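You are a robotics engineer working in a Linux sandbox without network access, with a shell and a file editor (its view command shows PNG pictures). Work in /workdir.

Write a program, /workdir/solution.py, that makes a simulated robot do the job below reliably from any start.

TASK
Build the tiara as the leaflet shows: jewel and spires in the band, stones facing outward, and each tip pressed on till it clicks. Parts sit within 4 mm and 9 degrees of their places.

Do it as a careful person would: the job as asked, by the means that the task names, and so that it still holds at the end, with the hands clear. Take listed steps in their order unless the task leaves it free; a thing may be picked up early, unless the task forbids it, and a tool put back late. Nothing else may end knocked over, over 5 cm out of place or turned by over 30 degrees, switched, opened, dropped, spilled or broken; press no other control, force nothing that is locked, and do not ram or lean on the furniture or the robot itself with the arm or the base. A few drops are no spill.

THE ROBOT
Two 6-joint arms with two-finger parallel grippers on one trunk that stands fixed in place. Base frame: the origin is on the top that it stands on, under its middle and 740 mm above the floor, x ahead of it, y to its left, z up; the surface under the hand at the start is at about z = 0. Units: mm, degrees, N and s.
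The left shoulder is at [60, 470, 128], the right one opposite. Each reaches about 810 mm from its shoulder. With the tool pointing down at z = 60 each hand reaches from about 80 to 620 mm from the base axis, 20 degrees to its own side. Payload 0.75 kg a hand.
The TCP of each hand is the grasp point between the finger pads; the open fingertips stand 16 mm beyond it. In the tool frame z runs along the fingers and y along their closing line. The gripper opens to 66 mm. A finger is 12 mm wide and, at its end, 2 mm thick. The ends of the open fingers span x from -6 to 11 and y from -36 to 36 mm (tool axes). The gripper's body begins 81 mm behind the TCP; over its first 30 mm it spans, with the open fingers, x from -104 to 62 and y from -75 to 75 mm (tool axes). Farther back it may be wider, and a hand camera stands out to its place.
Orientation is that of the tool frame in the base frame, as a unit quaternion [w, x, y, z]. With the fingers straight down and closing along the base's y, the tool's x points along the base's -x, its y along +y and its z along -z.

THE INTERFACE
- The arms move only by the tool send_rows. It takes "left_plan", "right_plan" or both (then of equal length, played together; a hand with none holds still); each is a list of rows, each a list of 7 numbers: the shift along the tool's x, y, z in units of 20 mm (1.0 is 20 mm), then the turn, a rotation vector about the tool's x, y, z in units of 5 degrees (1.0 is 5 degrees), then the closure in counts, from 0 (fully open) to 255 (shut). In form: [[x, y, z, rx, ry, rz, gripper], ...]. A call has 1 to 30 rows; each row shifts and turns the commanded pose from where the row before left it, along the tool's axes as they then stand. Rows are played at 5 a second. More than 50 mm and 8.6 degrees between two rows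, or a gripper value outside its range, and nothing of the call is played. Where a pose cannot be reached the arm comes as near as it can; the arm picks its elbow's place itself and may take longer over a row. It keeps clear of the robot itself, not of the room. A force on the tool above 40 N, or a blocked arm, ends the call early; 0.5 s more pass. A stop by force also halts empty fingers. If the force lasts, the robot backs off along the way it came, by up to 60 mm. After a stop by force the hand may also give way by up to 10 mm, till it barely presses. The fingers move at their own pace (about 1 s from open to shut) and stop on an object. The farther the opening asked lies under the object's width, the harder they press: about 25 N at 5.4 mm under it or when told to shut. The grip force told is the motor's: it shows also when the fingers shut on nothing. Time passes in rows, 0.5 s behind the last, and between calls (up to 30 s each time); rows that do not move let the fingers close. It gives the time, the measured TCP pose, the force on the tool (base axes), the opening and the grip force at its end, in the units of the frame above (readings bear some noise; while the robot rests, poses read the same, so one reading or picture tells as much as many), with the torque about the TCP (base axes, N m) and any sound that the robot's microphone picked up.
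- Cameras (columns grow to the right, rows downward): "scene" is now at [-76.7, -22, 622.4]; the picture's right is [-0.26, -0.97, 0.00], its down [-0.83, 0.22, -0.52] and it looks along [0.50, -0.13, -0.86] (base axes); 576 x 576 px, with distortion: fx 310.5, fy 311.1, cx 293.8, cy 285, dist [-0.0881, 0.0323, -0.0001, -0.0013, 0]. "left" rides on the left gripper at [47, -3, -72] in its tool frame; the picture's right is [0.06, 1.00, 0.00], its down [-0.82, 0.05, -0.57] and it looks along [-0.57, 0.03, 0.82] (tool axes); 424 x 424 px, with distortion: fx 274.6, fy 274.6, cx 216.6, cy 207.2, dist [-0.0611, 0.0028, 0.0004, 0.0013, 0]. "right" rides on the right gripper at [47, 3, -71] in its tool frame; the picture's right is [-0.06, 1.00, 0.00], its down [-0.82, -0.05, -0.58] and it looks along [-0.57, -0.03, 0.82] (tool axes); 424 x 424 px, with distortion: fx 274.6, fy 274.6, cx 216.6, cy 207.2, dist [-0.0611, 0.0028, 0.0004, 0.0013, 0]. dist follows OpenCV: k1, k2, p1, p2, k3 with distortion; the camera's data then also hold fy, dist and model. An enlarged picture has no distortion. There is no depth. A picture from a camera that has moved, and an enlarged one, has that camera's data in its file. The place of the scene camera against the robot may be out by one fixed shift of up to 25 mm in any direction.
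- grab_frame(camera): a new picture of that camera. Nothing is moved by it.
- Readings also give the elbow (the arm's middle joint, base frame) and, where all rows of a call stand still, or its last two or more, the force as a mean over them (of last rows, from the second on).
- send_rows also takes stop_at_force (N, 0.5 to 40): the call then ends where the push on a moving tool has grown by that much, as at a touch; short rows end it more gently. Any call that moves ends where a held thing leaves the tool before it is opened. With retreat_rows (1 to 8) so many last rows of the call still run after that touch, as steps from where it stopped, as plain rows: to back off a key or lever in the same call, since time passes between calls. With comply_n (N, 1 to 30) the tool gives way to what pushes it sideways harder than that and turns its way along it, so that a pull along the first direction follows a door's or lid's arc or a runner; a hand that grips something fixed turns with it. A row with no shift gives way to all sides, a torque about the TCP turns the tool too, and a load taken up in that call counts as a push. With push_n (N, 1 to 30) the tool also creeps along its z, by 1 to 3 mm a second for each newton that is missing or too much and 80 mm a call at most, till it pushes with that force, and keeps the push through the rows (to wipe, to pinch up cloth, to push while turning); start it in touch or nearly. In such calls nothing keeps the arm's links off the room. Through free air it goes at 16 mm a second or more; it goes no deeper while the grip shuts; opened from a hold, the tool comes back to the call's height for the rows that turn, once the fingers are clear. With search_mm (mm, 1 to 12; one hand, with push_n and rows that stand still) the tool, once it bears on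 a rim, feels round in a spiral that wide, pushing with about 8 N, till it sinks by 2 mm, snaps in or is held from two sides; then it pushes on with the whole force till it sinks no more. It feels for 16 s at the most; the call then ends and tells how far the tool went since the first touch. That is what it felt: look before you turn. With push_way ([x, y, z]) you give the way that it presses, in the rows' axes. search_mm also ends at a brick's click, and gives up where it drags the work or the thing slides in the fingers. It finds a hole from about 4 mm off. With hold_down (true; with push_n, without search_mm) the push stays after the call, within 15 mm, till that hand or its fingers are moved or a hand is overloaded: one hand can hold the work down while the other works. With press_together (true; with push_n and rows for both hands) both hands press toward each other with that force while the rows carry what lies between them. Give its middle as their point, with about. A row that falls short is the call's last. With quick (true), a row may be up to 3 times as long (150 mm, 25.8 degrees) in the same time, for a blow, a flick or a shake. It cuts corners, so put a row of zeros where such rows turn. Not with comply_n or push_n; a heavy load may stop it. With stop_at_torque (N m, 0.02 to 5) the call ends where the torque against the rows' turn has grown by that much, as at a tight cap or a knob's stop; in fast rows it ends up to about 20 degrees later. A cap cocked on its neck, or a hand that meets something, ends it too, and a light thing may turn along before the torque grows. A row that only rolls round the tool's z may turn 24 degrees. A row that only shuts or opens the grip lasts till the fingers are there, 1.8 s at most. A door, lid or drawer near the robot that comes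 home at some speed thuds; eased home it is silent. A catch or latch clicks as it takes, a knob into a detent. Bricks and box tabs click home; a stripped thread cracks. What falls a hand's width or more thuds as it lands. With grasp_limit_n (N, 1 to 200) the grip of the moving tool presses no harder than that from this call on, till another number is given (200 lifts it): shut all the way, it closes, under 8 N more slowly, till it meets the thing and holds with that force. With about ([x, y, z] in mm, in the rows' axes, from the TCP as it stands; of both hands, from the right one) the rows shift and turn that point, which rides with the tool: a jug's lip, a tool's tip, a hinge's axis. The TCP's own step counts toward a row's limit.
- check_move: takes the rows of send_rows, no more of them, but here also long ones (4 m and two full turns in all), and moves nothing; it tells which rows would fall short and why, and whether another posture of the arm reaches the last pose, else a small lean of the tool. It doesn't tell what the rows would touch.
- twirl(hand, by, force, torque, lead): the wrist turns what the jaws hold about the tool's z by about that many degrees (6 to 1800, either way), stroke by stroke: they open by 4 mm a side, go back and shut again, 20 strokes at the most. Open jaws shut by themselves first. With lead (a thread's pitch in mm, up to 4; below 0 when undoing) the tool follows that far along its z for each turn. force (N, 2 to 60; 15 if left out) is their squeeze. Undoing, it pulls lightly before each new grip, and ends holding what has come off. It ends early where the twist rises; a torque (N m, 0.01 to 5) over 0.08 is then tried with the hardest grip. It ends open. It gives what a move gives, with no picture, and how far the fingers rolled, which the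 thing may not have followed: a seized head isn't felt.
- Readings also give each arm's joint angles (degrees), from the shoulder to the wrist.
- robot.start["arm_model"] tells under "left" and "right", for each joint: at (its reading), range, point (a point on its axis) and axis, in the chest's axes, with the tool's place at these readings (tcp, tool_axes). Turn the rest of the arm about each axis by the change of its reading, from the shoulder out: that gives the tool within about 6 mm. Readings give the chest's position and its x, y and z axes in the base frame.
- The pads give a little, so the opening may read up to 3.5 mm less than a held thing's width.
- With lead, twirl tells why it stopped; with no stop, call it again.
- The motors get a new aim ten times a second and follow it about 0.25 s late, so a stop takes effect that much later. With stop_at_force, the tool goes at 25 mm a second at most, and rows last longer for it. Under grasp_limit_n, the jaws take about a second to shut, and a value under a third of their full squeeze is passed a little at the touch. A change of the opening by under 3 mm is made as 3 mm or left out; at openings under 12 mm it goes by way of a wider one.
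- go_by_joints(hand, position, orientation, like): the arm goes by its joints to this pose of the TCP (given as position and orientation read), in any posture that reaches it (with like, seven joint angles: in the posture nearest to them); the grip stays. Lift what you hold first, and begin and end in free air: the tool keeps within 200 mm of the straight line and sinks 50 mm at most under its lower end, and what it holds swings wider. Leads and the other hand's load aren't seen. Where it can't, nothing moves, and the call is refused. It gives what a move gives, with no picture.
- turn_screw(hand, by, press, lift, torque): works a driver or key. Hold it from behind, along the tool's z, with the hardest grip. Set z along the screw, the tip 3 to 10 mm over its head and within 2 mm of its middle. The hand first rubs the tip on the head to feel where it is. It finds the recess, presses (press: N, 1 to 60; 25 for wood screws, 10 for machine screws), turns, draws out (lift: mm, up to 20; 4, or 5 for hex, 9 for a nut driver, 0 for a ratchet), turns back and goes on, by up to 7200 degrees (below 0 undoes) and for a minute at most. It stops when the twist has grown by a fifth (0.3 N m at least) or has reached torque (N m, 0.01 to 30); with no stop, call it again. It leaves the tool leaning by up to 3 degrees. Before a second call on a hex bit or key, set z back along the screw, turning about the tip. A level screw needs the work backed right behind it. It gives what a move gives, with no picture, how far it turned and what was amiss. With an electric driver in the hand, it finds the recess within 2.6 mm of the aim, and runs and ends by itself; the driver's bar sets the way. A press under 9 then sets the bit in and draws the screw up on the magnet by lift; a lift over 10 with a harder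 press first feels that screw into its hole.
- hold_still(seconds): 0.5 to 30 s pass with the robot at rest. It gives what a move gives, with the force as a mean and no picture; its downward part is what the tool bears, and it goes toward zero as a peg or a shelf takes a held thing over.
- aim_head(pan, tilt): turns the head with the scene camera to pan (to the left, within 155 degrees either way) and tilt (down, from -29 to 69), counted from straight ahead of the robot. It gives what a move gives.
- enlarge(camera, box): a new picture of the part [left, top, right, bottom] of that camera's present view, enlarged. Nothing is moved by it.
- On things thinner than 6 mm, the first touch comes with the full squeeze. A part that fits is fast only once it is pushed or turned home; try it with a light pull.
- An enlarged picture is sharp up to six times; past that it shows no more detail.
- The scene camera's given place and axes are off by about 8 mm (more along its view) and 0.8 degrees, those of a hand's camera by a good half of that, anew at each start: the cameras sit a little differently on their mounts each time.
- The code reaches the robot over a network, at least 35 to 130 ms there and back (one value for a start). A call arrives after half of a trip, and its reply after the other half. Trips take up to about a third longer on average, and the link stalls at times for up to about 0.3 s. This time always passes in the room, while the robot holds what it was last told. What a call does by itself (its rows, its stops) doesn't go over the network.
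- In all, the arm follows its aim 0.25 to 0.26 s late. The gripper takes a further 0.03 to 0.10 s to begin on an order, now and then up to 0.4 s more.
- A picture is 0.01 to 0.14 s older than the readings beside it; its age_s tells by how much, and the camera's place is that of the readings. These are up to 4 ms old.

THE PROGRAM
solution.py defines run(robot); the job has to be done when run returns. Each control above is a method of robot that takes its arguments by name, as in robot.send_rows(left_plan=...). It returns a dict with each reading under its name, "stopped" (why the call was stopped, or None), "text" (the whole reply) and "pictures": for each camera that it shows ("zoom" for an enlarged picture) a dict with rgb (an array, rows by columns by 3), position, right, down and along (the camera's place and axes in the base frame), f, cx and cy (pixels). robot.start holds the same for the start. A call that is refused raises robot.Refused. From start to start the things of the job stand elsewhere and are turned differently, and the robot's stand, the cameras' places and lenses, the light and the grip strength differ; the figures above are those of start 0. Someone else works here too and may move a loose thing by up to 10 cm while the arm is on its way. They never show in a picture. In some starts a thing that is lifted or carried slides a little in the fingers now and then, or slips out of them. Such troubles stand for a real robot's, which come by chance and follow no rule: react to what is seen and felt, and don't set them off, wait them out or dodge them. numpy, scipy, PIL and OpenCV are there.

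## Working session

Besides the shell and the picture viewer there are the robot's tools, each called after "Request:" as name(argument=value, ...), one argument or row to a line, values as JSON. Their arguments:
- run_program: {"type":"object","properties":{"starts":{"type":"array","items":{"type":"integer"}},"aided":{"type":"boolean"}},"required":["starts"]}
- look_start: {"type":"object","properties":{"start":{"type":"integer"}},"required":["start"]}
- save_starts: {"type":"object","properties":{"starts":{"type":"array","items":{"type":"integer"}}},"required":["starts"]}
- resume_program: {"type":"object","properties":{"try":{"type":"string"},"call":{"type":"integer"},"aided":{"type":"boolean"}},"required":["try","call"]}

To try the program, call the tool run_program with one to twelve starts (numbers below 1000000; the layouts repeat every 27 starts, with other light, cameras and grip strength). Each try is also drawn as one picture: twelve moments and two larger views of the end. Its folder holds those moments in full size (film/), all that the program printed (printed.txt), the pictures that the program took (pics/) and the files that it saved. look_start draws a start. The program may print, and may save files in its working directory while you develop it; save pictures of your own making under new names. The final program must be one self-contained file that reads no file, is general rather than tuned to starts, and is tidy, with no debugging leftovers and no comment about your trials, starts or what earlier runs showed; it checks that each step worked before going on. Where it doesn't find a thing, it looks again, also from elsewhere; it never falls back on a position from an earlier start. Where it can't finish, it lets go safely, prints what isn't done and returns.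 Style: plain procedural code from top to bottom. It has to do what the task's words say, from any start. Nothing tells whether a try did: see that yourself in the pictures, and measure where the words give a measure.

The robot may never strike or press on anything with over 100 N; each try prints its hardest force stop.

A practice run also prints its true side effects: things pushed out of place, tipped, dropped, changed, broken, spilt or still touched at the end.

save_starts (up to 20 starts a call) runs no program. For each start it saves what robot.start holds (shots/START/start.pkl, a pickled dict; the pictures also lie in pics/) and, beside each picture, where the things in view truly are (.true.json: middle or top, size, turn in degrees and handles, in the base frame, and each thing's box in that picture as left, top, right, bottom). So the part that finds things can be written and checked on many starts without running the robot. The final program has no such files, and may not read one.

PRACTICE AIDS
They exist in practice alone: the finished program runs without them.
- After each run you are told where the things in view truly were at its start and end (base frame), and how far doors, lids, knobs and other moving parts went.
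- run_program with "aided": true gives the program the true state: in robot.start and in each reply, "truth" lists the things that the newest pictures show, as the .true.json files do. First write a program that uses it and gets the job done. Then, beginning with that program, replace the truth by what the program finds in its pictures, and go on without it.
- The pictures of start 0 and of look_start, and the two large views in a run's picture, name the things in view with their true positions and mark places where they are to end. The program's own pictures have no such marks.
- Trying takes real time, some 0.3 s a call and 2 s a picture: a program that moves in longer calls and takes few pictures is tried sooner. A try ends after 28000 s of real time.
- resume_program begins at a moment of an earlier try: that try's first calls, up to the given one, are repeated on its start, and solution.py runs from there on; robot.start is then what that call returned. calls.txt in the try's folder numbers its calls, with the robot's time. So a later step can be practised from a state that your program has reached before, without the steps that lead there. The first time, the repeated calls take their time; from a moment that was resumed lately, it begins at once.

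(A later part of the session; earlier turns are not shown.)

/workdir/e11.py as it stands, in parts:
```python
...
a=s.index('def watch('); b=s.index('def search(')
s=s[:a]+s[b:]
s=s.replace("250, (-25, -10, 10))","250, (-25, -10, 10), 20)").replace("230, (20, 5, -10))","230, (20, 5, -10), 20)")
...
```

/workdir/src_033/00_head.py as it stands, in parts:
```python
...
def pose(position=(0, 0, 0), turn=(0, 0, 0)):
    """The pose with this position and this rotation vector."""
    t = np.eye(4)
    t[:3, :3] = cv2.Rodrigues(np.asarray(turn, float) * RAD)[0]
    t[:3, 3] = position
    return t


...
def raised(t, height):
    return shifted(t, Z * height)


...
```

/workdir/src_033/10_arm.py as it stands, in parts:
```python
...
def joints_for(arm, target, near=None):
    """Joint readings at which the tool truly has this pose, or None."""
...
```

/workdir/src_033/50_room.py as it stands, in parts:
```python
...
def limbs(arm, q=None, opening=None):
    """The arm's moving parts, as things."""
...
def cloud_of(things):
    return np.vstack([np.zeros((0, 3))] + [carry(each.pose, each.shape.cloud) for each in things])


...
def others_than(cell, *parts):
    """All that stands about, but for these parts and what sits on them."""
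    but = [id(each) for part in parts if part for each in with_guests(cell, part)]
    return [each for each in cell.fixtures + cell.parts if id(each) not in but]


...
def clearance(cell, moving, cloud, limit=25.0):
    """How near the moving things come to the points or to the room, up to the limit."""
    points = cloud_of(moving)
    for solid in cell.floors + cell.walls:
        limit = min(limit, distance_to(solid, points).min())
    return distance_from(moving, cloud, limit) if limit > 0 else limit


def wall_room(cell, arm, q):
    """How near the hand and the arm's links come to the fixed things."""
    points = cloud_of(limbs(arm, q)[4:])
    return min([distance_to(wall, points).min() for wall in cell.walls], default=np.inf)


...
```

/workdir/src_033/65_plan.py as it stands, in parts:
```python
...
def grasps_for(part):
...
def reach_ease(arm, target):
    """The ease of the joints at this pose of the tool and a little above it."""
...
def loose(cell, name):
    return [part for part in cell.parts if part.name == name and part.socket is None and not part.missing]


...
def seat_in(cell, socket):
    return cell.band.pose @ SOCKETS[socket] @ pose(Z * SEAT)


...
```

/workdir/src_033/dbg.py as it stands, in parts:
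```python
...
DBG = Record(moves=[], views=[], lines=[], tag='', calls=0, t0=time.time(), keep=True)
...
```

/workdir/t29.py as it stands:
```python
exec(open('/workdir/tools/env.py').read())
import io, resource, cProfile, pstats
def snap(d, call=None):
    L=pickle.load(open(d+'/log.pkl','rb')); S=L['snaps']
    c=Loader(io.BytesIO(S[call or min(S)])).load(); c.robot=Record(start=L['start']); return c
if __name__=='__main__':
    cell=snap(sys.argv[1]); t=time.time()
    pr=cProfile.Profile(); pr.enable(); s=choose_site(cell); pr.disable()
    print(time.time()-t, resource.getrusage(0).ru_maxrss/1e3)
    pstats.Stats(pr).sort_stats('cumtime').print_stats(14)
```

View /workdir/v/s.png

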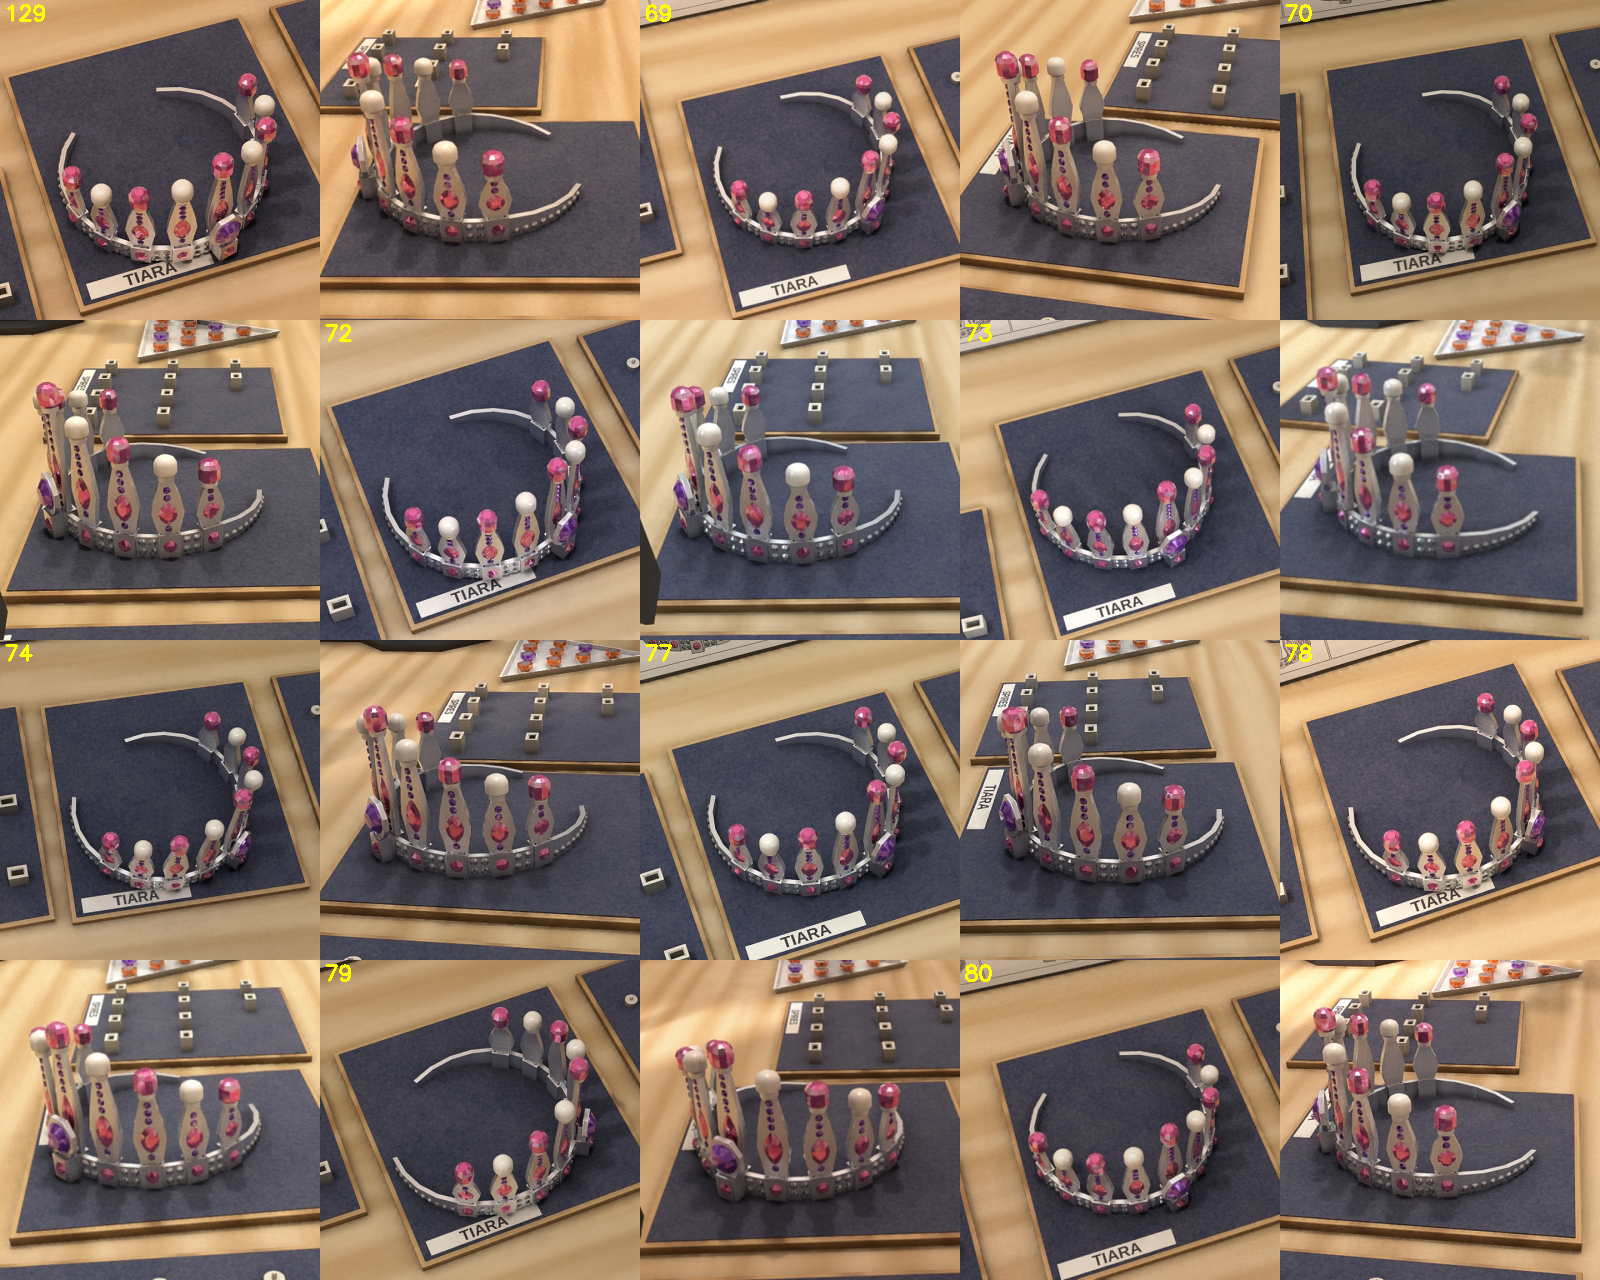

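Request:
run_program(
  starts=[81,82,84,85,86,87,88,89,90,91],
)

```text
start 81: the program ran to its end; ended at 1412 s after 1202 calls; force stops 0; side effects: none; picture: runs/034_start81/film.png
truly, at the start (base frame, mm): tiara band middle [391.0, -130.0, 17.0], turned -169.0 degrees; front jewel middle [256.0, 131.0, 29.0], turned -92.0 degrees; shortest spire middle [256.0, 37.0, 33.0], turned -92.0 degrees; short spire middle [324.0, 35.0, 38.0], turned -92.0 degrees; medium spire middle [328.0, 129.0, 42.0], turned -92.0 degrees; tall spire middle [396.0, 127.0, 47.0], turned -92.0 degrees; tallest spire middle [263.0, 178.0, 53.0], turned -92.0 degrees; tall spire middle [397.0, 174.0, 47.0], turned -92.0 degrees; medium spire middle [326.0, 82.0, 42.0], turned -92.0 degrees; short spire middle [258.0, 84.0, 38.0], turned -92.0 degrees; shortest spire middle [329.0, 176.0, 33.0], turned -92.0 degrees; crystal tip middle [352.0, -433.0, 7.0], turned 142.0 degrees; pearl tip middle [292.0, -349.0, 16.0], turned -56.0 degrees; crystal tip middle [350.0, -342.0, 15.0], turned -50.0 degrees; pearl tip middle [359.0, -396.0, 16.0], turned -62.0 degrees; crystal tip middle [195.0, -177.0, 15.0], turned -123.0 degrees
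truly, at the end (base frame, mm): tiara band middle [266.0, -104.0, 17.0], turned -61.0 degrees; front jewel middle [202.0, -139.0, 32.0], turned -61.0 degrees; shortest spire middle [307.0, -164.0, 36.0], turned 27.0 degrees; short spire middle [217.0, -56.0, 40.0], turned -127.0 degrees; medium spire middle [205.0, -80.0, 45.0], turned -105.0 degrees; tall spire middle [230.0, -155.0, 50.0], turned -39.0 degrees; tallest spire middle [212.0, -134.0, 56.0], turned -61.0 degrees; tall spire middle [204.0, -108.0, 50.0], turned -81.0 degrees; medium spire middle [254.0, -168.0, 45.0], turned -17.0 degrees; short spire middle [281.0, -171.0, 40.0], turned 4.0 degrees; shortest spire middle [238.0, -37.0, 36.0], turned -149.0 degrees; crystal tip middle [307.0, -164.0, 62.0], turned -93.0 degrees; pearl tip middle [204.0, -108.0, 89.0], turned 110.0 degrees; crystal tip middle [205.0, -80.0, 80.0], turned -177.0 degrees; pearl tip middle [217.0, -56.0, 70.0], turned -44.0 degrees; crystal tip middle [238.0, -37.0, 62.0], turned -30.0 degrees
The tiara is built.

start 82: the program ran to its end; ended at 1485 s after 1112 calls; force stops 0; side effects: none; picture: runs/034_start82/film.png
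truly, at the start (base frame, mm): tiara band middle [315.0, -110.0, 17.0], turned 15.0 degrees; front jewel middle [168.0, 141.0, 29.0], turned -88.0 degrees; shortest spire middle [175.0, 47.0, 33.0], turned -88.0 degrees; short spire middle [243.0, 49.0, 38.0], turned -88.0 degrees; medium spire middle [239.0, 143.0, 42.0], turned -88.0 degrees; tall spire middle [307.0, 146.0, 47.0], turned -88.0 degrees; tallest spire middle [171.0, 188.0, 53.0], turned -88.0 degrees; tall spire middle [305.0, 193.0, 47.0], turned -88.0 degrees; medium spire middle [241.0, 96.0, 42.0], turned -88.0 degrees; short spire middle [173.0, 94.0, 38.0], turned -88.0 degrees; shortest spire middle [237.0, 190.0, 33.0], turned -88.0 degrees; crystal tip middle [160.0, -315.0, 15.0], turned 66.0 degrees; pearl tip middle [103.0, -257.0, 8.0], turned 28.0 degrees; crystal tip middle [238.0, -347.0, 15.0], turned -122.0 degrees; pearl tip middle [431.0, -340.0, 8.0], turned -65.0 degrees; crystal tip middle [141.0, -108.0, 7.0], turned 170.0 degrees
truly, at the end (base frame, mm): tiara band middle [285.0, -96.0, 17.0], turned -75.0 degrees; front jewel middle [214.0, -115.0, 32.0], turned -75.0 degrees; shortest spire middle [311.0, -163.0, 36.0], turned 13.0 degrees; short spire middle [284.0, -164.0, 40.0], turned -9.0 degrees; medium spire middle [232.0, -58.0, 45.0], turned -118.0 degrees; tall spire middle [238.0, -137.0, 50.0], turned -53.0 degrees; tallest spire middle [225.0, -112.0, 56.0], turned -72.0 degrees; tall spire middle [223.0, -84.0, 50.0], turned -97.0 degrees; medium spire middle [258.0, -154.0, 45.0], turned -31.0 degrees; short spire middle [250.0, -37.0, 40.0], turned -141.0 degrees; shortest spire middle [273.0, -24.0, 36.0], turned -163.0 degrees; crystal tip middle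 [225.0, -112.0, 102.0], turned 180.0 degrees; pearl tip middle [238.0, -137.0, 89.0], turned 28.0 degrees; crystal tip middle [311.0, -163.0, 62.0], turned -73.0 degrees; pearl tip middle [250.0, -37.0, 70.0], turned 145.0 degrees; crystal tip middle [258.0, -154.0, 80.0], turned -3.0 degrees
The tiara is built.

start 84: the program ran to its end; ended at 1398 s after 1181 calls; force stops 0; side effects: none; picture: runs/034_start84/film.png
truly, at the start (base frame, mm): tiara band middle [350.0, -187.0, 17.0], turned -174.0 degrees; front jewel middle [278.0, 79.0, 29.0], turned -86.0 degrees; shortest spire middle [288.0, -14.0, 33.0], turned -86.0 degrees; short spire middle [356.0, -9.0, 38.0], turned -86.0 degrees; medium spire middle [349.0, 85.0, 42.0], turned -86.0 degrees; tall spire middle [417.0, 89.0, 47.0], turned -86.0 degrees; tallest spire middle [279.0, 127.0, 53.0], turned -86.0 degrees; tall spire middle [413.0, 136.0, 47.0], turned -86.0 degrees; medium spire middle [352.0, 38.0, 42.0], turned -86.0 degrees; short spire middle [284.0, 33.0, 38.0], turned -86.0 degrees; shortest spire middle [345.0, 131.0, 33.0], turned -86.0 degrees; crystal tip middle [150.0, -213.0, 7.0], turned 36.0 degrees; pearl tip middle [237.0, -206.0, 16.0], turned -32.0 degrees; crystal tip middle [266.0, -338.0, 15.0], turned 103.0 degrees; crystal tip middle [176.0, -322.0, 7.0], turned -94.0 degrees; pearl tip middle [417.0, -462.0, 8.0], turned -118.0 degrees
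truly, at the end (base frame, mm): tiara band middle [306.0, -154.0, 17.0], turned -60.0 degrees; front jewel middle [243.0, -191.0, 32.0], turned -59.0 degrees; shortest spire middle [277.0, -88.0, 36.0], turned -148.0 degrees; short spire middle [256.0, -107.0, 40.0], turned -126.0 degrees; medium spire middle [245.0, -132.0, 45.0], turned -104.0 degrees; tall spire middle [271.0, -206.0, 50.0], turned -39.0 degrees; tallest spire middle [253.0, -186.0, 56.0], turned -60.0 degrees; tall spire middle [244.0, -159.0, 50.0], turned -82.0 degrees; medium spire middle [295.0, -218.0, 45.0], turned -17.0 degrees; short spire middle [323.0, -220.0, 40.0], turned 6.0 degrees; shortest spire middle [349.0, -212.0, 36.0], turned 28.0 degrees; crystal tip middle [349.0, -212.0, 62.0], turned -119.0 degrees; pearl tip middle [271.0, -206.0, 89.0], turned -32.0 degrees; crystal tip middle [295.0, -218.0, 80.0], turned -76.0 degrees; pearl tip middle [244.0, -159.0, 89.0], turned 62.0 degrees; crystal tip middle [277.0, -88.0, 62.0], turned -50.0 degrees
The tiara is built.

start 85: the program ran to its end; ended at 1365 s after 1165 calls; force stops 0; side effects: none; picture: runs/034_start85/film.png
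truly, at the start (base frame, mm): tiara band middle [231.0, -140.0, 17.0], turned 171.0 degrees; front jewel middle [195.0, 145.0, 29.0], turned -95.0 degrees; shortest spire middle [190.0, 51.0, 33.0], turned -95.0 degrees; short spire middle [258.0, 45.0, 38.0], turned -95.0 degrees; medium spire middle [266.0, 139.0, 42.0], turned -95.0 degrees; tall spire middle [334.0, 133.0, 47.0], turned -95.0 degrees; tallest spire middle [204.0, 191.0, 53.0], turned -95.0 degrees; tall spire middle [338.0, 179.0, 47.0], turned -95.0 degrees; medium spire middle [262.0, 92.0, 42.0], turned -95.0 degrees; short spire middle [194.0, 98.0, 38.0], turned -95.0 degrees; shortest spire middle [270.0, 185.0, 33.0], turned -95.0 degrees; crystal tip middle [428.0, -205.0, 7.0], turned -36.0 degrees; pearl tip middle [390.0, -221.0, 8.0], turned -160.0 degrees; crystal tip middle [289.0, -416.0, 7.0], turned 164.0 degrees; pearl tip middle [431.0, -26.0, 8.0], turned 30.0 degrees; crystal tip middle [118.0, -109.0, 7.0], turned -126.0 degrees
truly, at the end (base frame, mm): tiara band middle [237.0, -107.0, 17.0], turned -75.0 degrees; front jewel middle [166.0, -126.0, 32.0], turned -75.0 degrees; shortest spire middle [263.0, -175.0, 36.0], turned 13.0 degrees; short spire middle [203.0, -48.0, 40.0], turned -142.0 degrees; medium spire middle [184.0, -69.0, 45.0], turned -119.0 degrees; tall spire middle [190.0, -147.0, 50.0], turned -53.0 degrees; tallest spire middle [178.0, -123.0, 56.0], turned -75.0 degrees; tall spire middle [176.0, -95.0, 50.0], turned -97.0 degrees; medium spire middle [210.0, -166.0, 45.0], turned -31.0 degrees; short spire middle [236.0, -175.0, 40.0], turned -9.0 degrees; shortest spire middle [226.0, -36.0, 36.0], turned -163.0 degrees; crystal tip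 middle [263.0, -175.0, 62.0], turned -74.0 degrees; pearl tip middle [203.0, -48.0, 70.0], turned -113.0 degrees; crystal tip middle [210.0, -166.0, 80.0], turned -29.0 degrees; pearl tip middle [236.0, -175.0, 70.0], turned -180.0 degrees; crystal tip middle [178.0, -123.0, 102.0], turned 179.0 degrees
The tiara is built.

start 86: the program ran to its end; ended at 1827 s after 1564 calls; force stops 0; side effects: none; picture: runs/034_start86/film.png
truly, at the start (base frame, mm): tiara band middle [216.0, -119.0, 17.0], turned -70.0 degrees; front jewel middle [170.0, 131.0, 29.0], turned -91.0 degrees; shortest spire middle [172.0, 37.0, 33.0], turned -91.0 degrees; short spire middle [240.0, 37.0, 38.0], turned -91.0 degrees; medium spire middle [241.0, 131.0, 42.0], turned -91.0 degrees; tall spire middle [309.0, 130.0, 47.0], turned -91.0 degrees; tallest spire middle [175.0, 178.0, 53.0], turned -91.0 degrees; tall spire middle [309.0, 177.0, 47.0], turned -91.0 degrees; medium spire middle [240.0, 84.0, 42.0], turned -91.0 degrees; short spire middle [172.0, 84.0, 38.0], turned -91.0 degrees; shortest spire middle [241.0, 178.0, 33.0], turned -91.0 degrees; crystal tip middle [213.0, -422.0, 7.0], turned -169.0 degrees; pearl tip middle [220.0, -289.0, 16.0], turned 143.0 degrees; crystal tip middle [397.0, -137.0, 7.0], turned 17.0 degrees; pearl tip middle [161.0, -376.0, 7.0], turned -77.0 degrees; crystal tip middle [410.0, -121.0, 7.0], turned 78.0 degrees
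truly, at the end (base frame, mm): tiara band middle [264.0, -106.0, 17.0], turned -75.0 degrees; front jewel middle [194.0, -125.0, 32.0], turned -75.0 degrees; shortest spire middle [291.0, -173.0, 36.0], turned 12.0 degrees; short spire middle [263.0, -175.0, 40.0], turned -9.0 degrees; medium spire middle [212.0, -69.0, 45.0], turned -119.0 degrees; tall spire middle [217.0, -147.0, 50.0], turned -52.0 degrees; tallest spire middle [205.0, -122.0, 56.0], turned -75.0 degrees; tall spire middle [202.0, -95.0, 50.0], turned -97.0 degrees; medium spire middle [238.0, -165.0, 45.0], turned -31.0 degrees; short spire middle [229.0, -47.0, 40.0], turned -141.0 degrees; shortest spire middle [253.0, -35.0, 36.0], turned -163.0 degrees; crystal tip middle [253.0, -35.0, 62.0], turned -27.0 degrees; pearl tip middle [217.0, -147.0, 89.0], turned 145.0 degrees; crystal tip middle [291.0, -173.0, 62.0], turned 18.0 degrees; pearl tip middle [263.0, -175.0, 70.0], turned -60.0 degrees; crystal tip middle [212.0, -69.0, 80.0], turned -59.0 degrees
Setback: the crystal tip is not where it was.
Setback: the tall spire is not where it was.
Setback: the tall spire is not where it was.
Setback: the tall spire is not where it was.
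The tiara is built.

start 87: the program ran to its end; ended at 1227 s after 1035 calls; force stops 0; side effects: none; picture: runs/034_start87/film.png
truly, at the start (base frame, mm): tiara band middle [315.0, -145.0, 17.0], turned -2.0 degrees; front jewel middle [222.0, 73.0, 29.0], turned -87.0 degrees; shortest spire middle [231.0, -20.0, 33.0], turned -87.0 degrees; short spire middle [299.0, -16.0, 38.0], turned -87.0 degrees; medium spire middle [293.0, 77.0, 42.0], turned -87.0 degrees; tall spire middle [361.0, 82.0, 47.0], turned -87.0 degrees; tallest spire middle [224.0, 120.0, 53.0], turned -87.0 degrees; tall spire middle [358.0, 128.0, 47.0], turned -87.0 degrees; medium spire middle [296.0, 31.0, 42.0], turned -87.0 degrees; short spire middle [228.0, 27.0, 38.0], turned -87.0 degrees; shortest spire middle [290.0, 124.0, 33.0], turned -87.0 degrees; crystal tip middle [282.0, -483.0, 7.0], turned 164.0 degrees; pearl tip middle [145.0, -360.0, 8.0], turned -85.0 degrees; crystal tip middle [182.0, -197.0, 7.0], turned -20.0 degrees; pearl tip middle [179.0, -168.0, 8.0], turned 10.0 degrees; crystal tip middle [300.0, -280.0, 9.0], turned -100.0 degrees
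truly, at the end (base frame, mm): tiara band middle [315.0, -154.0, 17.0], turned -91.0 degrees; front jewel middle [242.0, -153.0, 32.0], turned -91.0 degrees; shortest spire middle [324.0, -83.0, 36.0], turned -179.0 degrees; short spire middle [297.0, -89.0, 40.0], turned -157.0 degrees; medium spire middle [273.0, -204.0, 45.0], turned -47.0 degrees; tall spire middle [259.0, -181.0, 50.0], turned -68.0 degrees; tallest spire middle [254.0, -153.0, 56.0], turned -91.0 degrees; tall spire middle [259.0, -127.0, 50.0], turned -113.0 degrees; medium spire middle [274.0, -104.0, 45.0], turned -135.0 degrees; short spire middle [295.0, -220.0, 40.0], turned -25.0 degrees; shortest spire middle [322.0, -226.0, 36.0], turned -3.0 degrees; crystal tip middle [273.0, -204.0, 80.0], turned -70.0 degrees; pearl tip middle [297.0, -89.0, 70.0], turned -177.0 degrees; crystal tip middle [324.0, -83.0, 62.0], turned -33.0 degrees; pearl tip middle [259.0, -127.0, 89.0], turned -36.0 degrees; crystal tip middle [254.0, -153.0, 102.0], turned -55.0 degrees
The tiara is built.

start 88: the program ran to its end; ended at 1275 s after 1274 calls; force stops 0; side effects: none; picture: runs/034_start88/film.png
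truly, at the start (base frame, mm): tiara band middle [307.0, -164.0, 17.0], turned -90.0 degrees; front jewel middle [314.0, 92.0, 29.0], turned -94.0 degrees; shortest spire middle [311.0, -2.0, 33.0], turned -94.0 degrees; short spire middle [379.0, -6.0, 38.0], turned -94.0 degrees; medium spire middle [385.0, 87.0, 42.0], turned -94.0 degrees; tall spire middle [453.0, 83.0, 47.0], turned -94.0 degrees; tallest spire middle [322.0, 139.0, 53.0], turned -94.0 degrees; tall spire middle [456.0, 130.0, 47.0], turned -94.0 degrees; medium spire middle [382.0, 40.0, 42.0], turned -94.0 degrees; short spire middle [314.0, 45.0, 38.0], turned -94.0 degrees; shortest spire middle [388.0, 134.0, 33.0], turned -94.0 degrees; crystal tip middle [232.0, -364.0, 15.0], turned -121.0 degrees; pearl tip middle [163.0, -148.0, 8.0], turned 129.0 degrees; crystal tip middle [472.0, -372.0, 7.0], turned 179.0 degrees; crystal tip middle [204.0, -122.0, 15.0], turned 140.0 degrees; pearl tip middle [224.0, -275.0, 7.0], turned 31.0 degrees
truly, at the end (base frame, mm): tiara band middle [278.0, -160.0, 17.0], turned -45.0 degrees; front jewel middle [226.0, -211.0, 32.0], turned -45.0 degrees; shortest spire middle [334.0, -205.0, 36.0], turned 43.0 degrees; short spire middle [218.0, -126.0, 40.0], turned -113.0 degrees; medium spire middle [214.0, -154.0, 45.0], turned -90.0 degrees; tall spire middle [446.0, 81.0, 47.0], turned -94.0 degrees; tallest spire middle [235.0, -203.0, 56.0], turned -45.0 degrees; tall spire middle [449.0, 128.0, 47.0], turned -94.0 degrees; medium spire middle [284.0, -224.0, 45.0], turned 0.0 degrees; short spire middle [311.0, -220.0, 40.0], turned 21.0 degrees; shortest spire middle [233.0, -103.0, 36.0], turned -134.0 degrees; crystal tip middle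 [232.0, -364.0, 15.0], turned -121.0 degrees; pearl tip middle [163.0, -148.0, 8.0], turned 129.0 degrees; crystal tip middle [472.0, -372.0, 7.0], turned 179.0 degrees; pearl tip middle [399.0, -445.0, 16.0], turned -111.0 degrees; crystal tip middle [204.0, -119.0, 15.0], turned 47.0 degrees
Setback: no tall spire is within reach.
Setback: no tall spire is within reach.
Setback: no tall spire is within reach.
Setback: no tall spire is within reach.
Setback: no tall spire is within reach.
Setback: no tall spire is within reach.
Not done: tall spire at socket 1, tall spire at socket -1, crystal tip at socket 0, crystal tip at socket 2, crystal tip at socket -2, crystal tip at socket 4, crystal tip at socket -4, pearl tip at socket 1, pearl tip at socket -1, pearl tip at socket 3, pearl tip at socket -3.

start 89: the program ran to its end; ended at 1302 s after 1103 calls; force stops 0; side effects: none; picture: runs/034_start89/film.png
truly, at the start (base frame, mm): tiara band middle [175.0, -79.0, 17.0], turned 90.0 degrees; front jewel middle [220.0, 140.0, 29.0], turned -92.0 degrees; shortest spire middle [219.0, 46.0, 33.0], turned -92.0 degrees; short spire middle [287.0, 43.0, 38.0], turned -92.0 degrees; medium spire middle [291.0, 137.0, 42.0], turned -92.0 degrees; tall spire middle [359.0, 134.0, 47.0], turned -92.0 degrees; tallest spire middle [227.0, 186.0, 53.0], turned -92.0 degrees; tall spire middle [361.0, 181.0, 47.0], turned -92.0 degrees; medium spire middle [289.0, 90.0, 42.0], turned -92.0 degrees; short spire middle [221.0, 92.0, 38.0], turned -92.0 degrees; shortest spire middle [293.0, 184.0, 33.0], turned -92.0 degrees; crystal tip middle [278.0, -342.0, 15.0], turned -66.0 degrees; pearl tip middle [393.0, -314.0, 8.0], turned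 -19.0 degrees; crystal tip middle [255.0, -444.0, 7.0], turned 41.0 degrees; pearl tip middle [407.0, -231.0, 8.0], turned -104.0 degrees; crystal tip middle [355.0, -393.0, 15.0], turned 29.0 degrees
truly, at the end (base frame, mm): tiara band middle [222.0, -104.0, 17.0], turned -60.0 degrees; front jewel middle [159.0, -141.0, 32.0], turned -60.0 degrees; shortest spire middle [265.0, -162.0, 36.0], turned 28.0 degrees; short spire middle [173.0, -57.0, 40.0], turned -125.0 degrees; medium spire middle [161.0, -82.0, 45.0], turned -105.0 degrees; tall spire middle [187.0, -156.0, 50.0], turned -38.0 degrees; tallest spire middle [169.0, -135.0, 56.0], turned -59.0 degrees; tall spire middle [160.0, -109.0, 50.0], turned -82.0 degrees; medium spire middle [211.0, -168.0, 45.0], turned -16.0 degrees; short spire middle [239.0, -171.0, 40.0], turned 6.0 degrees; shortest spire middle [193.0, -38.0, 36.0], turned -148.0 degrees; crystal tip middle [169.0, -135.0, 102.0], turned -151.0 degrees; pearl tip middle [160.0, -109.0, 89.0], turned 145.0 degrees; crystal tip middle [161.0, -82.0, 80.0], turned -19.0 degrees; pearl tip middle [187.0, -156.0, 89.0], turned -29.0 degrees; crystal tip middle [265.0, -162.0, 62.0], turned -76.0 degrees
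The tiara is built.

start 90: the program ran to its end; ended at 1367 s after 1099 calls; force stops 0; side effects: none; picture: runs/034_start90/film.png
truly, at the start (base frame, mm): tiara band middle [214.0, -146.0, 17.0], turned -159.0 degrees; front jewel middle [214.0, 88.0, 29.0], turned -90.0 degrees; shortest spire middle [217.0, -6.0, 33.0], turned -90.0 degrees; short spire middle [285.0, -7.0, 38.0], turned -90.0 degrees; medium spire middle [285.0, 87.0, 42.0], turned -90.0 degrees; tall spire middle [353.0, 87.0, 47.0], turned -90.0 degrees; tallest spire middle [219.0, 135.0, 53.0], turned -90.0 degrees; tall spire middle [353.0, 134.0, 47.0], turned -90.0 degrees; medium spire middle [285.0, 40.0, 42.0], turned -90.0 degrees; short spire middle [217.0, 41.0, 38.0], turned -90.0 degrees; shortest spire middle [285.0, 134.0, 33.0], turned -90.0 degrees; crystal tip middle [205.0, -442.0, 15.0], turned 118.0 degrees; pearl tip middle [370.0, -516.0, 8.0], turned -57.0 degrees; crystal tip middle [449.0, -462.0, 7.0], turned -129.0 degrees; pearl tip middle [353.0, -260.0, 7.0], turned 165.0 degrees; crystal tip middle [452.0, -387.0, 7.0], turned 127.0 degrees
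truly, at the end (base frame, mm): tiara band middle [275.0, -141.0, 17.0], turned -74.0 degrees; front jewel middle [205.0, -161.0, 32.0], turned -74.0 degrees; shortest spire middle [262.0, -70.0, 36.0], turned -163.0 degrees; short spire middle [239.0, -83.0, 40.0], turned -140.0 degrees; medium spire middle [249.0, -200.0, 45.0], turned -29.0 degrees; tall spire middle [229.0, -182.0, 50.0], turned -52.0 degrees; tallest spire middle [216.0, -157.0, 56.0], turned -75.0 degrees; tall spire middle [214.0, -130.0, 50.0], turned -96.0 degrees; medium spire middle [222.0, -104.0, 45.0], turned -119.0 degrees; short spire middle [275.0, -209.0, 40.0], turned -8.0 degrees; shortest spire middle [302.0, -207.0, 36.0], turned 14.0 degrees; crystal tip middle [222.0, -104.0, 80.0], turned -45.0 degrees; pearl tip middle [229.0, -182.0, 89.0], turned -162.0 degrees; crystal tip middle [302.0, -207.0, 62.0], turned -103.0 degrees; pearl tip middle [275.0, -209.0, 70.0], turned 74.0 degrees; crystal tip middle [216.0, -157.0, 102.0], turned -58.0 degrees
The tiara is built.

start 91: the program ran to its end; ended at 1685 s after 1374 calls; force stops 0; side effects: none; picture: runs/034_start91/film.png
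truly, at the start (base frame, mm): tiara band middle [250.0, -120.0, 17.0], turned 166.0 degrees; front jewel middle [153.0, 131.0, 29.0], turned -92.0 degrees; shortest spire middle [153.0, 37.0, 33.0], turned -92.0 degrees; short spire middle [221.0, 34.0, 38.0], turned -92.0 degrees; medium spire middle [225.0, 128.0, 42.0], turned -92.0 degrees; tall spire middle [293.0, 125.0, 47.0], turned -92.0 degrees; tallest spire middle [160.0, 178.0, 53.0], turned -92.0 degrees; tall spire middle [294.0, 172.0, 47.0], turned -92.0 degrees; medium spire middle [223.0, 81.0, 42.0], turned -92.0 degrees; short spire middle [155.0, 84.0, 38.0], turned -92.0 degrees; shortest spire middle [227.0, 175.0, 33.0], turned -92.0 degrees; crystal tip middle [162.0, -352.0, 15.0], turned 36.0 degrees; pearl tip middle [137.0, -317.0, 8.0], turned 140.0 degrees; crystal tip middle [393.0, -123.0, 7.0], turned -75.0 degrees; pearl tip middle [381.0, -435.0, 8.0], turned 135.0 degrees; crystal tip middle [347.0, -379.0, 15.0], turned 35.0 degrees
truly, at the end (base frame, mm): tiara band middle [262.0, -102.0, 17.0], turned -77.0 degrees; front jewel middle [191.0, -119.0, 32.0], turned -77.0 degrees; shortest spire middle [286.0, -170.0, 36.0], turned 11.0 degrees; short spire middle [259.0, -170.0, 40.0], turned -11.0 degrees; medium spire middle [211.0, -63.0, 45.0], turned -121.0 degrees; tall spire middle [214.0, -141.0, 50.0], turned -55.0 degrees; tallest spire middle [202.0, -116.0, 56.0], turned -77.0 degrees; tall spire middle [202.0, -89.0, 50.0], turned -99.0 degrees; medium spire middle [233.0, -160.0, 45.0], turned -33.0 degrees; short spire middle [229.0, -42.0, 40.0], turned -143.0 degrees; shortest spire middle [254.0, -30.0, 36.0], turned -165.0 degrees; crystal tip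 middle [233.0, -160.0, 80.0], turned -160.0 degrees; pearl tip middle [259.0, -171.0, 70.0], turned 4.0 degrees; crystal tip middle [286.0, -170.0, 62.0], turned -122.0 degrees; pearl tip middle [229.0, -42.0, 70.0], turned 165.0 degrees; crystal tip middle [202.0, -116.0, 102.0], turned -14.0 degrees
Setback: the tallest spire does not go into its slot.
The tiara is built.
```

```bash
cd /workdir; export OMP_NUM_THREADS=1; for s in 88 86 91; do echo == $s; grep -nE "TROUBLE|STOP|LACK|LYING|NEWCOMER|PERCHED|SITS False|SITE" runs/034_start$s/notes.txt | cut -c1-170; done; grep -n PLAN runs/034_start88/notes.txt | cut -c1-170; sed -n 1,58p src/50_room.py
```

```text
== 88
266:[114 v78] SITE [ 283.55 -152.07    8.1 ] -135.0 0.4907255424301782
323:[218 v110] TROUBLE no tall spire is within reach
425:[277 v165] TROUBLE no tall spire is within reach
528:[331 v219] LACK [] [0, 0]
702:[417 v268] LACK [] [0, 0]
703:[417 v268] TROUBLE no tall spire is within reach
1065:[781 v461] TROUBLE no tall spire is within reach
1170:[835 v515] TROUBLE no tall spire is within reach
1275:[889 v569] LACK [] [0, 0]
1455:[975 v618] LACK [] [0, 0]
1456:[975 v618] TROUBLE no tall spire is within reach
1662:[1083 v724] LACK [] [0, 0]
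1840:[1169 v773] LACK [] [0, 0]
== 86
198:[114 v78] SITE [271.27 -99.79   8.1 ] -165.0 5.503623744758124
200:[120 v81] TROUBLE the crystal tip is not where it was
238:[178 v136] SITE [271.27 -99.79   8.1 ] -165.0 5.502977319739266
775:[1009 v438] TROUBLE the tall spire is not where it was
818:[1100 v505] TROUBLE the tall spire is not where it was
849:[1169 v563] LACK [] [0, 0]
895:[1259 v616] LACK [] [0, 0]
903:[1278 v622] TROUBLE the tall spire is not where it was
== 91
205:[117 v79] SITE [274.76 -99.87   8.1 ] -165.0 5.448624239528364
375:[333 v159] TROUBLE the tallest spire does not go into its slot
267:[114 v78] PLAN band right ease 5.0 opening 26 lean [0, 0] [ 316.43 -164.31    8.21] [ 283.55 -152.07    8.1 ]
275:[143 v85] PLAN front jewel right ease 3.9 opening 22 lean [25, 25] [316.47  90.72  10.17] [ 225.87 -209.12   12.43]
302:[185 v100] PLAN tallest spire right ease 3.5 opening 16 lean [45, 45] [319.63 137.03  10.  ] [ 232.4  -202.67   12.7 ]
811:[474 v323] PLAN medium spire right ease 4.0 opening 16 lean [24, 25] [379.95  37.77  10.3 ] [ 281.85 -223.95   12.63]
832:[503 v335] PLAN medium spire left ease 4.0 opening 16 lean [35, 34] [382.75  84.23  10.28] [ 211.72 -152.62   13.02]
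860:[551 v351] PLAN short spire right ease 5.0 opening 16 lean [19, 20] [310.13  38.74  10.37] [ 308.89 -219.81   12.88]
882:[594 v364] PLAN short spire left ease 4.3 opening 16 lean [35, 34] [375.88  -9.31  10.18] [ 216.98 -124.94   13.05]
904:[633 v377] PLAN shortest spire right ease 4.2 opening 16 lean [0, 0] [306.52  -8.54  10.46] [ 332.29 -205.7    12.65]
926:[674 v390] PLAN shortest spire left ease 2.5 opening 16 lean [25, 24] [381.28 133.59  10.08] [ 231.4  -103.03   13.07]
# ---------------------------------------------------------------- the room, and keeping clear of it

LEAFLET_SLOPE = 0.5


def straight_edge(along, across):
    """The line across = a + b * along that most of the samples lie on, and those samples."""
    pairs = np.random.default_rng(0).integers(len(along), size=(200, 2)).T
    slopes = (across[pairs[0]] - across[pairs[1]]) / (along[pairs[0]] - along[pairs[1]] + 0.01)
    on_line = np.abs(across[pairs[0], None] + slopes[:, None] * (along - along[pairs[0], None]) - across) < 3
    on_line = on_line[np.argmax(on_line.sum(1) * (np.abs(slopes) < 0.25))]
    return np.polyfit(along[on_line], across[on_line], 1)[::-1], along[on_line]


def find_room(cell):
    """Finds the fixed things: the robot's feet, the leaflet behind and the wall on the right."""
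    view = look(cell, None)
    blue = hue_maps(view)[0]
    far = cell.mats[BAND_MAT][0, 3] + 125
    paper, points = top_view(view, blue, 0, (far, far + 260), (-480, 200), 2)
    paper = paper > 0.22
    ahead = np.cumsum(paper, 0)
    foot = paper[:-20] & (ahead[20:] - ahead[:-20] > 16)
    columns = foot.any(0)
    if columns.sum() < 80:
        return False
    (x, slope), ys = straight_edge(points[0, columns, 1], points[foot.argmax(0)[columns], 0, 0])
    leaflet = [(x + slope * y + back, y, z) for y in (ys.min() - 12, 900)
               for back, z in ((-4, 0), (LEAFLET_SLOPE * 300 - 4, 300), (500, 300), (500, 0))]
    plaster, points = top_view(view, blue, 0, (220, 520), (-760, -540), 2)
    plaster, points = plaster[:, ::-1] > 0.17, points[:, ::-1]
    beside = np.cumsum(plaster, 1)
    foot = plaster[:, :-12] & (beside[:, 12:] - beside[:, :-12] > 10)
    rows = foot.any(1)
    (y, slant), _ = straight_edge(points[rows, 0, 0], points[0, foot.argmax(1)[rows], 1]) if rows.sum() > 50 \
        else ((-760, 0), None)
    wall = [(x, y + slant * x + back, z) for x in (-400, 900) for back in (4, -300) for z in (0, 900)]
    note('room', 'leaflet x %.0f slope %.2f y %.0f..%.0f' % (x, slope, ys.min(), ys.max()), 'wall %.0f %.2f' % (y, slant))  #DBG
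    feet = [carry(pose(arm.links[0][:3, 3] * [1, 1, 0]), lathed([(radius, 0), (radius, height)], 24))
            for arm in cell.arms for radius, height in ((119, 70), (60, 160))]
    pole = [lathed([(62, 0), (62, 30), (40, 60)], 8), lathed([(40, 0), (40, 700)], 8)]
    other_kit = carry(cell.mats[SPIRE_MAT], box((-130, 330), (112, 500), (-8, 20)))
    cell.walls = [convex(corners) for corners in [leaflet, wall, other_kit, *feet, *pole]]
    cell.backdrop = [thing('leaflet', pose(20 * X), shape([leaflet], spacing=40))]
    return True


def lay_out_mats(cell):
    """Puts the mats, with their holders and pegs and what stands in them, where the filter has them."""
    mats = [carry(mat, box((-x - 5, x + 5), (-y - 5, y + 5), (-30, 0)))
            for mat, (x, y) in zip(cell.mats, MAT_HALF_SIZES)]
    cell.floors = [convex(corners) for corners in [box((-900, 900), (-900, 900), (-300, 0)), *mats]]
    places = [cell.mats[SPIRE_MAT] @ holder for holder in HOLDERS] + [cell.mats[TIP_MAT] @ peg for peg in PEGS]
    for fixture, place in zip(cell.fixtures, places):
        put(cell, fixture, place)


def put(cell, part, at):
```

```bash
cd /workdir; export OMP_NUM_THREADS=1; grep -h "room leaf" runs/034_start88/notes.txt runs/031_start61/notes.txt; grep -E "SITE|PLAN tall" runs/031_start61/notes.txt | cut -c1-150; for d in runs/03[134]_*; do echo -n "$(basename $d | sed 's/.*start//'):$(grep -m1 SITE $d/notes.txt | awk '{printf "%.1f", $NF}')/$(grep 'PLAN.*\(spire\|jewel\)' $d/notes.txt | sed 's/.*ease \([-0-9.]*\).*/\1/' | sort -n | head -1) "; done; cat > t51.py <<'E'
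exec(open('/workdir/t29.py').read().split("if __name__")[0])
DBG.keep=False
cell=snap('runs/034_start88',218)
print([ (a.name,a.links[0][:3,3]) for a in cell.arms])
for part in loose(cell,'tall spire'):
  cloud=cloud_of(others_than(cell,part))
  for arm in cell.arms:
    print(part.pose[:3,3],arm.name)
    for g in grasps_for(part)[:16]:
        out=[]
        for at in (part.pose,seat_in(cell,1),seat_in(cell,-1)):
            T=at@g.tool; r=reach_ease(arm,T); q=joints_for(arm,T)
            if q is None or r<-0.9: out.append('      --          '); continue
            b=limbs(arm,q,16); ab=joints_for(arm,raised(T,36),q)
            out.append('%4.1f %4.1f %4.1f %4.1f'%(r,2*clearance(cell,b[:2],cloud,2)+1.5,(clearance(cell,b[2:],cloud,16)-4)/2,-1 if ab is None else min(9,(wall_room(cell,arm,ab)-6)/2)))
        if '--' not in out[0]: print('  ',np.round((part.pose@g.tool)[:3,2],2),' | '.join(out))
E
echo; python t51.py
```

```text
[7 v5] room leaflet x 423 slope 0.00 y -6..170 wall -615 -0.00
[35 v16] room leaflet x 424 slope 0.00 y -28..146 wall -635 -0.01
[63 v27] room leaflet x 426 slope -0.00 y -26..148 wall -633 -0.01
[7 v5] room leaflet x 508 slope 0.00 y -390..-46 wall -649 0.00
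[35 v16] room leaflet x 529 slope 0.01 y -378..-32 wall -632 -0.00
[63 v27] room leaflet x 531 slope 0.00 y -376..-32 wall -630 -0.00
[114 v78] SITE [ 283.29 -152.43    8.1 ] -120.00000000000001 4.945769408382471
[196 v100] PLAN tallest spire right ease 3.5 opening 16 lean [45, 45] [318.95 135.84   9.96] [ 247.79 -214.7    12.57]
[230 v110] PLAN tall spire right ease 3.1 opening 16 lean [45, 45] [450.65  79.68  10.04] [ 273.73 -224.26   12.44]
[261 v122] PLAN tall spire left ease 3.0 opening 16 lean [44, 44] [453.21 126.8    9.94] [ 226.96 -196.59   12.65]
102:5.5/1.2 110:5.5/3.3 60:5.2/3.0 61:4.9/3.0 63:5.5/3.6 65:5.4/3.0 66:4.7/2.5 68:5.2/3.0 94:5.5/3.2 98:5.4/3.5 129:5.5/3.4 69:5.5/3.4 70:5.5/3.1 72:5.7/3.5 73:5.3/3.3 74:5.4/3.4 77:5.2/2.9 78:5.2/3.3 79:4.9/2.9 80:5.4/3.3 81:5.3/3.3 82:5.1/3.0 84:5.3/3.3 85:5.1/3.0 86:5.5/3.4 87:5.2/2.3 88:0.5/2.5 89:5.6/3.5 90:5.7/3.5 91:5.4/3.4 
[('left', array([ 60., 470., 128.])), ('right', array([  60., -470.,  128.]))]
[450.58  80.12   9.94] left
   [-0.04 -0.57 -0.82]  4.6 -26.2 -27.8 -20.7 |       --           |  1.2  5.5  6.0  9.0
   [-0.02 -0.34 -0.94]  4.7 -17.5 -23.1 -16.0 |       --           |       --          
   [-0.  0. -1.]  2.4 -14.1 -18.3 -11.2 |       --           |       --          
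   [-0.  0. -1.]  2.1 -14.1 -17.9 -10.9 |       --           |       --          
   [-0.02 -0.26 -0.97]  4.0 -15.1 -19.7 -12.6 |       --           |       --          
   [-0.03 -0.42 -0.91]  5.0 -16.4 -21.5 -14.4 |       --           |       --          
   [-0.04 -0.57 -0.82]  4.6 -21.3 -24.2 -17.1 |       --           |  2.9  5.5  6.0  9.0
   [-0.05 -0.7  -0.71]  4.0 -26.8 -27.8 -20.7 |       --           |  2.2  5.5  6.0  9.0
   [-0.05 -0.82 -0.57]  3.4 -32.4 -31.6 -24.5 |       --           |       --          
[450.58  80.12   9.94] right
   [ 0.04  0.57 -0.82]  1.3 -15.4 -22.0 -15.0 |  4.6  5.5  6.0  9.0 |  4.6  5.5 -0.6  9.0
   [ 0.04  0.71 -0.71]  3.1 -19.0 -22.2 -17.7 |  4.0  5.5  6.0  9.0 |  4.0  5.2 -0.9  9.0
   [ 0.05  0.82 -0.57]  3.4 -24.2 -21.7 -18.3 |  3.4  5.5  6.0  9.0 |  3.4  4.4 -1.1  9.0
   [ 0.04  0.57 -0.82]  1.7 -17.7 -22.6 -16.1 |  4.6  5.5  6.0  9.0 |  4.6  4.6 -0.8  9.0
[455.02 126.88   9.94] left
   [-0.06 -0.57 -0.82]  4.6 -35.6 -30.6 -23.6 |       --           |  1.2  5.5  6.0  9.0
   [-0.03 -0.34 -0.94]  5.0 -26.2 -25.5 -18.4 |       --           |       --          
   [ 0.01  0.   -1.  ]  3.9 -21.4 -20.0 -13.0 |       --           |       --          
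   [ 0.04  0.26 -0.96]  2.4 -20.7 -18.5 -11.4 |       --           |       --          
   [ 0.06  0.42 -0.9 ]  0.9 -21.4 -19.7 -12.7 |       --           |       --          
   [ 0.05  0.34 -0.94]  1.4 -21.1 -19.3 -12.2 |       --           |       --          
   [ 0.01  0.   -1.  ]  3.8 -21.4 -19.1 -12.0 |       --           |       --          
   [-0.02 -0.25 -0.97]  5.0 -22.3 -21.3 -14.3 |       --           |       --          
   [-0.04 -0.42 -0.91]  5.0 -24.7 -23.5 -16.4 |       --           |       --          
   [-0.06 -0.57 -0.82]  4.6 -30.1 -26.9 -19.9 |       --           |  2.9  5.5  6.0  9.0
   [-0.07 -0.7  -0.71]  4.1 -35.9 -30.8 -23.7 |       --           |  2.2  5.5  6.0  9.0
   [-0.09 -0.81 -0.58]  3.4 -41.8 -34.8 -27.8 |       --           |       --          
[455.02 126.88   9.94] right
   [ 0.09  0.71 -0.7 ]  0.8 -22.6 -24.3 -17.2 |  4.0  5.5  6.0  9.0 |  4.0  5.2 -0.9  9.0
   [ 0.1   0.82 -0.57]  2.7 -27.7 -27.3 -20.2 |  3.4  5.5  6.0  9.0 |  3.4  4.4 -1.1  9.0
```

```bash
cd /workdir; export OMP_NUM_THREADS=1; for d in runs/02[56]_* runs/03[134]_*; do s=${d##*start}; echo "$((s%27)) $s $(grep 'room leaf' $d/notes.txt | tail -1 | cut -d' ' -f5-)"; done | sort -n | awk '{printf "%s%s", $0, (NR%2?"   |   ":"\n")}'; python tools/fits.py runs/034_start88 s576 v4 v26 >/dev/null; grep -n "def top_view" -A12 src/30_cal.py; grep -n "MAT_HALF_SIZES\b" src/30_cal.py | head -2
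```

```text
0 54 x 526 slope 0.01 y -334..84 wall -582 0.00   |   0 81 x 528 slope 0.01 y -334..82 wall -582 -0.00
1 55 x 478 slope 0.03 y -348..68 wall -585 0.00   |   1 82 x 477 slope 0.03 y -350..68 wall -585 0.00
2 110 x 440 slope 0.00 y -388..30 wall -583 0.01   |   2 56 x 440 slope 0.01 y -390..30 wall -581 0.00
2 83 x 443 slope 0.01 y -388..28 wall -583 -0.00   |   3 57 x 500 slope 0.03 y -418..-2 wall -633 -0.01
3 84 x 502 slope 0.02 y -416..-6 wall -632 -0.01   |   4 58 x 473 slope -0.01 y -316..100 wall -584 0.02
4 85 x 473 slope -0.01 y -320..98 wall -582 0.02   |   5 59 x 469 slope -0.01 y -278..80 wall -585 0.01
5 86 x 464 slope -0.01 y -276..84 wall -581 0.01   |   6 60 x 527 slope 0.02 y -350..56 wall -634 -0.02
6 87 x 531 slope 0.03 y -358..56 wall -632 -0.01   |   7 61 x 531 slope 0.00 y -376..-32 wall -630 -0.00
7 88 x 426 slope -0.00 y -26..148 wall -633 -0.01   |   8 62 x 452 slope -0.02 y -306..110 wall -584 0.00
8 89 x 453 slope -0.02 y -304..112 wall -580 -0.00   |   9 63 x 474 slope -0.01 y -316..100 wall -634 -0.00
9 90 x 478 slope -0.02 y -314..96 wall -640 0.01   |   10 64 x 461 slope 0.08 y -190..198 wall -578 0.00
10 91 x 462 slope 0.08 y -188..198 wall -581 0.01   |   11 65 x 479 slope 0.03 y -366..46 wall -683 -0.02
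12 66 x 515 slope 0.03 y -314..104 wall -582 0.00   |   13 67 x 521 slope -0.00 y -382..32 wall -631 -0.02
13 94 x 521 slope 0.00 y -384..28 wall -631 -0.02   |   14 68 x 531 slope -0.02 y -334..78 wall -631 -0.01
15 69 x 476 slope -0.01 y -314..22 wall -583 0.02   |   16 70 x 503 slope -0.01 y -296..120 wall -584 -0.01
17 71 x 531 slope -0.03 y -342..72 wall -632 -0.01   |   17 98 x 532 slope -0.01 y -346..72 wall -630 -0.01
18 45 x 538 slope 0.01 y -378..36 wall -631 -0.01   |   18 72 x 536 slope 0.01 y -378..36 wall -629 -0.02
19 46 x 469 slope 0.03 y -368..48 wall -584 -0.00   |   19 73 x 471 slope 0.02 y -364..48 wall -586 -0.00
20 47 x 469 slope 0.01 y -354..64 wall -585 0.02   |   20 74 x 468 slope 0.01 y -356..60 wall -585 0.02
21 102 x 531 slope 0.01 y -376..36 wall -631 -0.01   |   21 129 x 528 slope 0.01 y -378..40 wall -631 -0.00
21 48    |   21 75 x 529 slope 0.01 y -378..36 wall -629 -0.02
22 49 x 466 slope 0.03 y -300..120 wall -583 0.01   |   22 76 x 467 slope 0.03 y -300..118 wall -581 0.00
23 50 x 518 slope -0.01 y -362..50 wall -629 -0.01   |   23 77 x 519 slope -0.00 y -362..52 wall -630 -0.00
24 51 x 500 slope -0.09 y -354..52 wall -586 -0.00   |   24 78 x 504 slope -0.08 y -360..52 wall -584 -0.00
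25 52 x 534 slope -0.04 y -366..-36 wall -635 0.00   |   25 79 x 534 slope -0.01 y -372..-38 wall -633 0.01
26 53 x 471 slope 0.04 y -338..78 wall -586 0.01   |   26 80 x 472 slope 0.05 y -336..78 wall -583 0.00
136:def top_view(view, image, z, x_range, y_range, grain=1.0):
137-    """The image laid out on the level plane at height z, with the base coordinates of its cells."""
138-    x, y = np.meshgrid(np.arange(*x_range, grain), np.arange(*y_range, grain), indexing='ij')
139-    points = np.dstack([x, y, np.full_like(x, z)])
140-    pixels = project(view, points)
141-    inside = in_picture(view, pixels, 1)
142-    return sample(image, pixels) * inside.reshape(inside.shape + (1,) * (image.ndim - 2)), points
143-
144-
145-def find_mats(cell):
146-    """Finds the three felt mats, which lie side by side, in the scene picture."""
147-    view = look(cell, None)
148-    felt, points = top_view(view, felt_mask(view)[0].astype(np.float32), MAT_TOP, (20, 560), (-650, 350))
6:MAT_HALF_SIZES = np.array([[105.9, 90.9], [105.9, 95.9], [105.9, 75.9]])
83:    starts = np.array([carry(mat, corners * [*half, 0]) for mat, half in zip(cell.mats, MAT_HALF_SIZES)])grep: runs/025_start48/notes.txt: No such file or directory
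```

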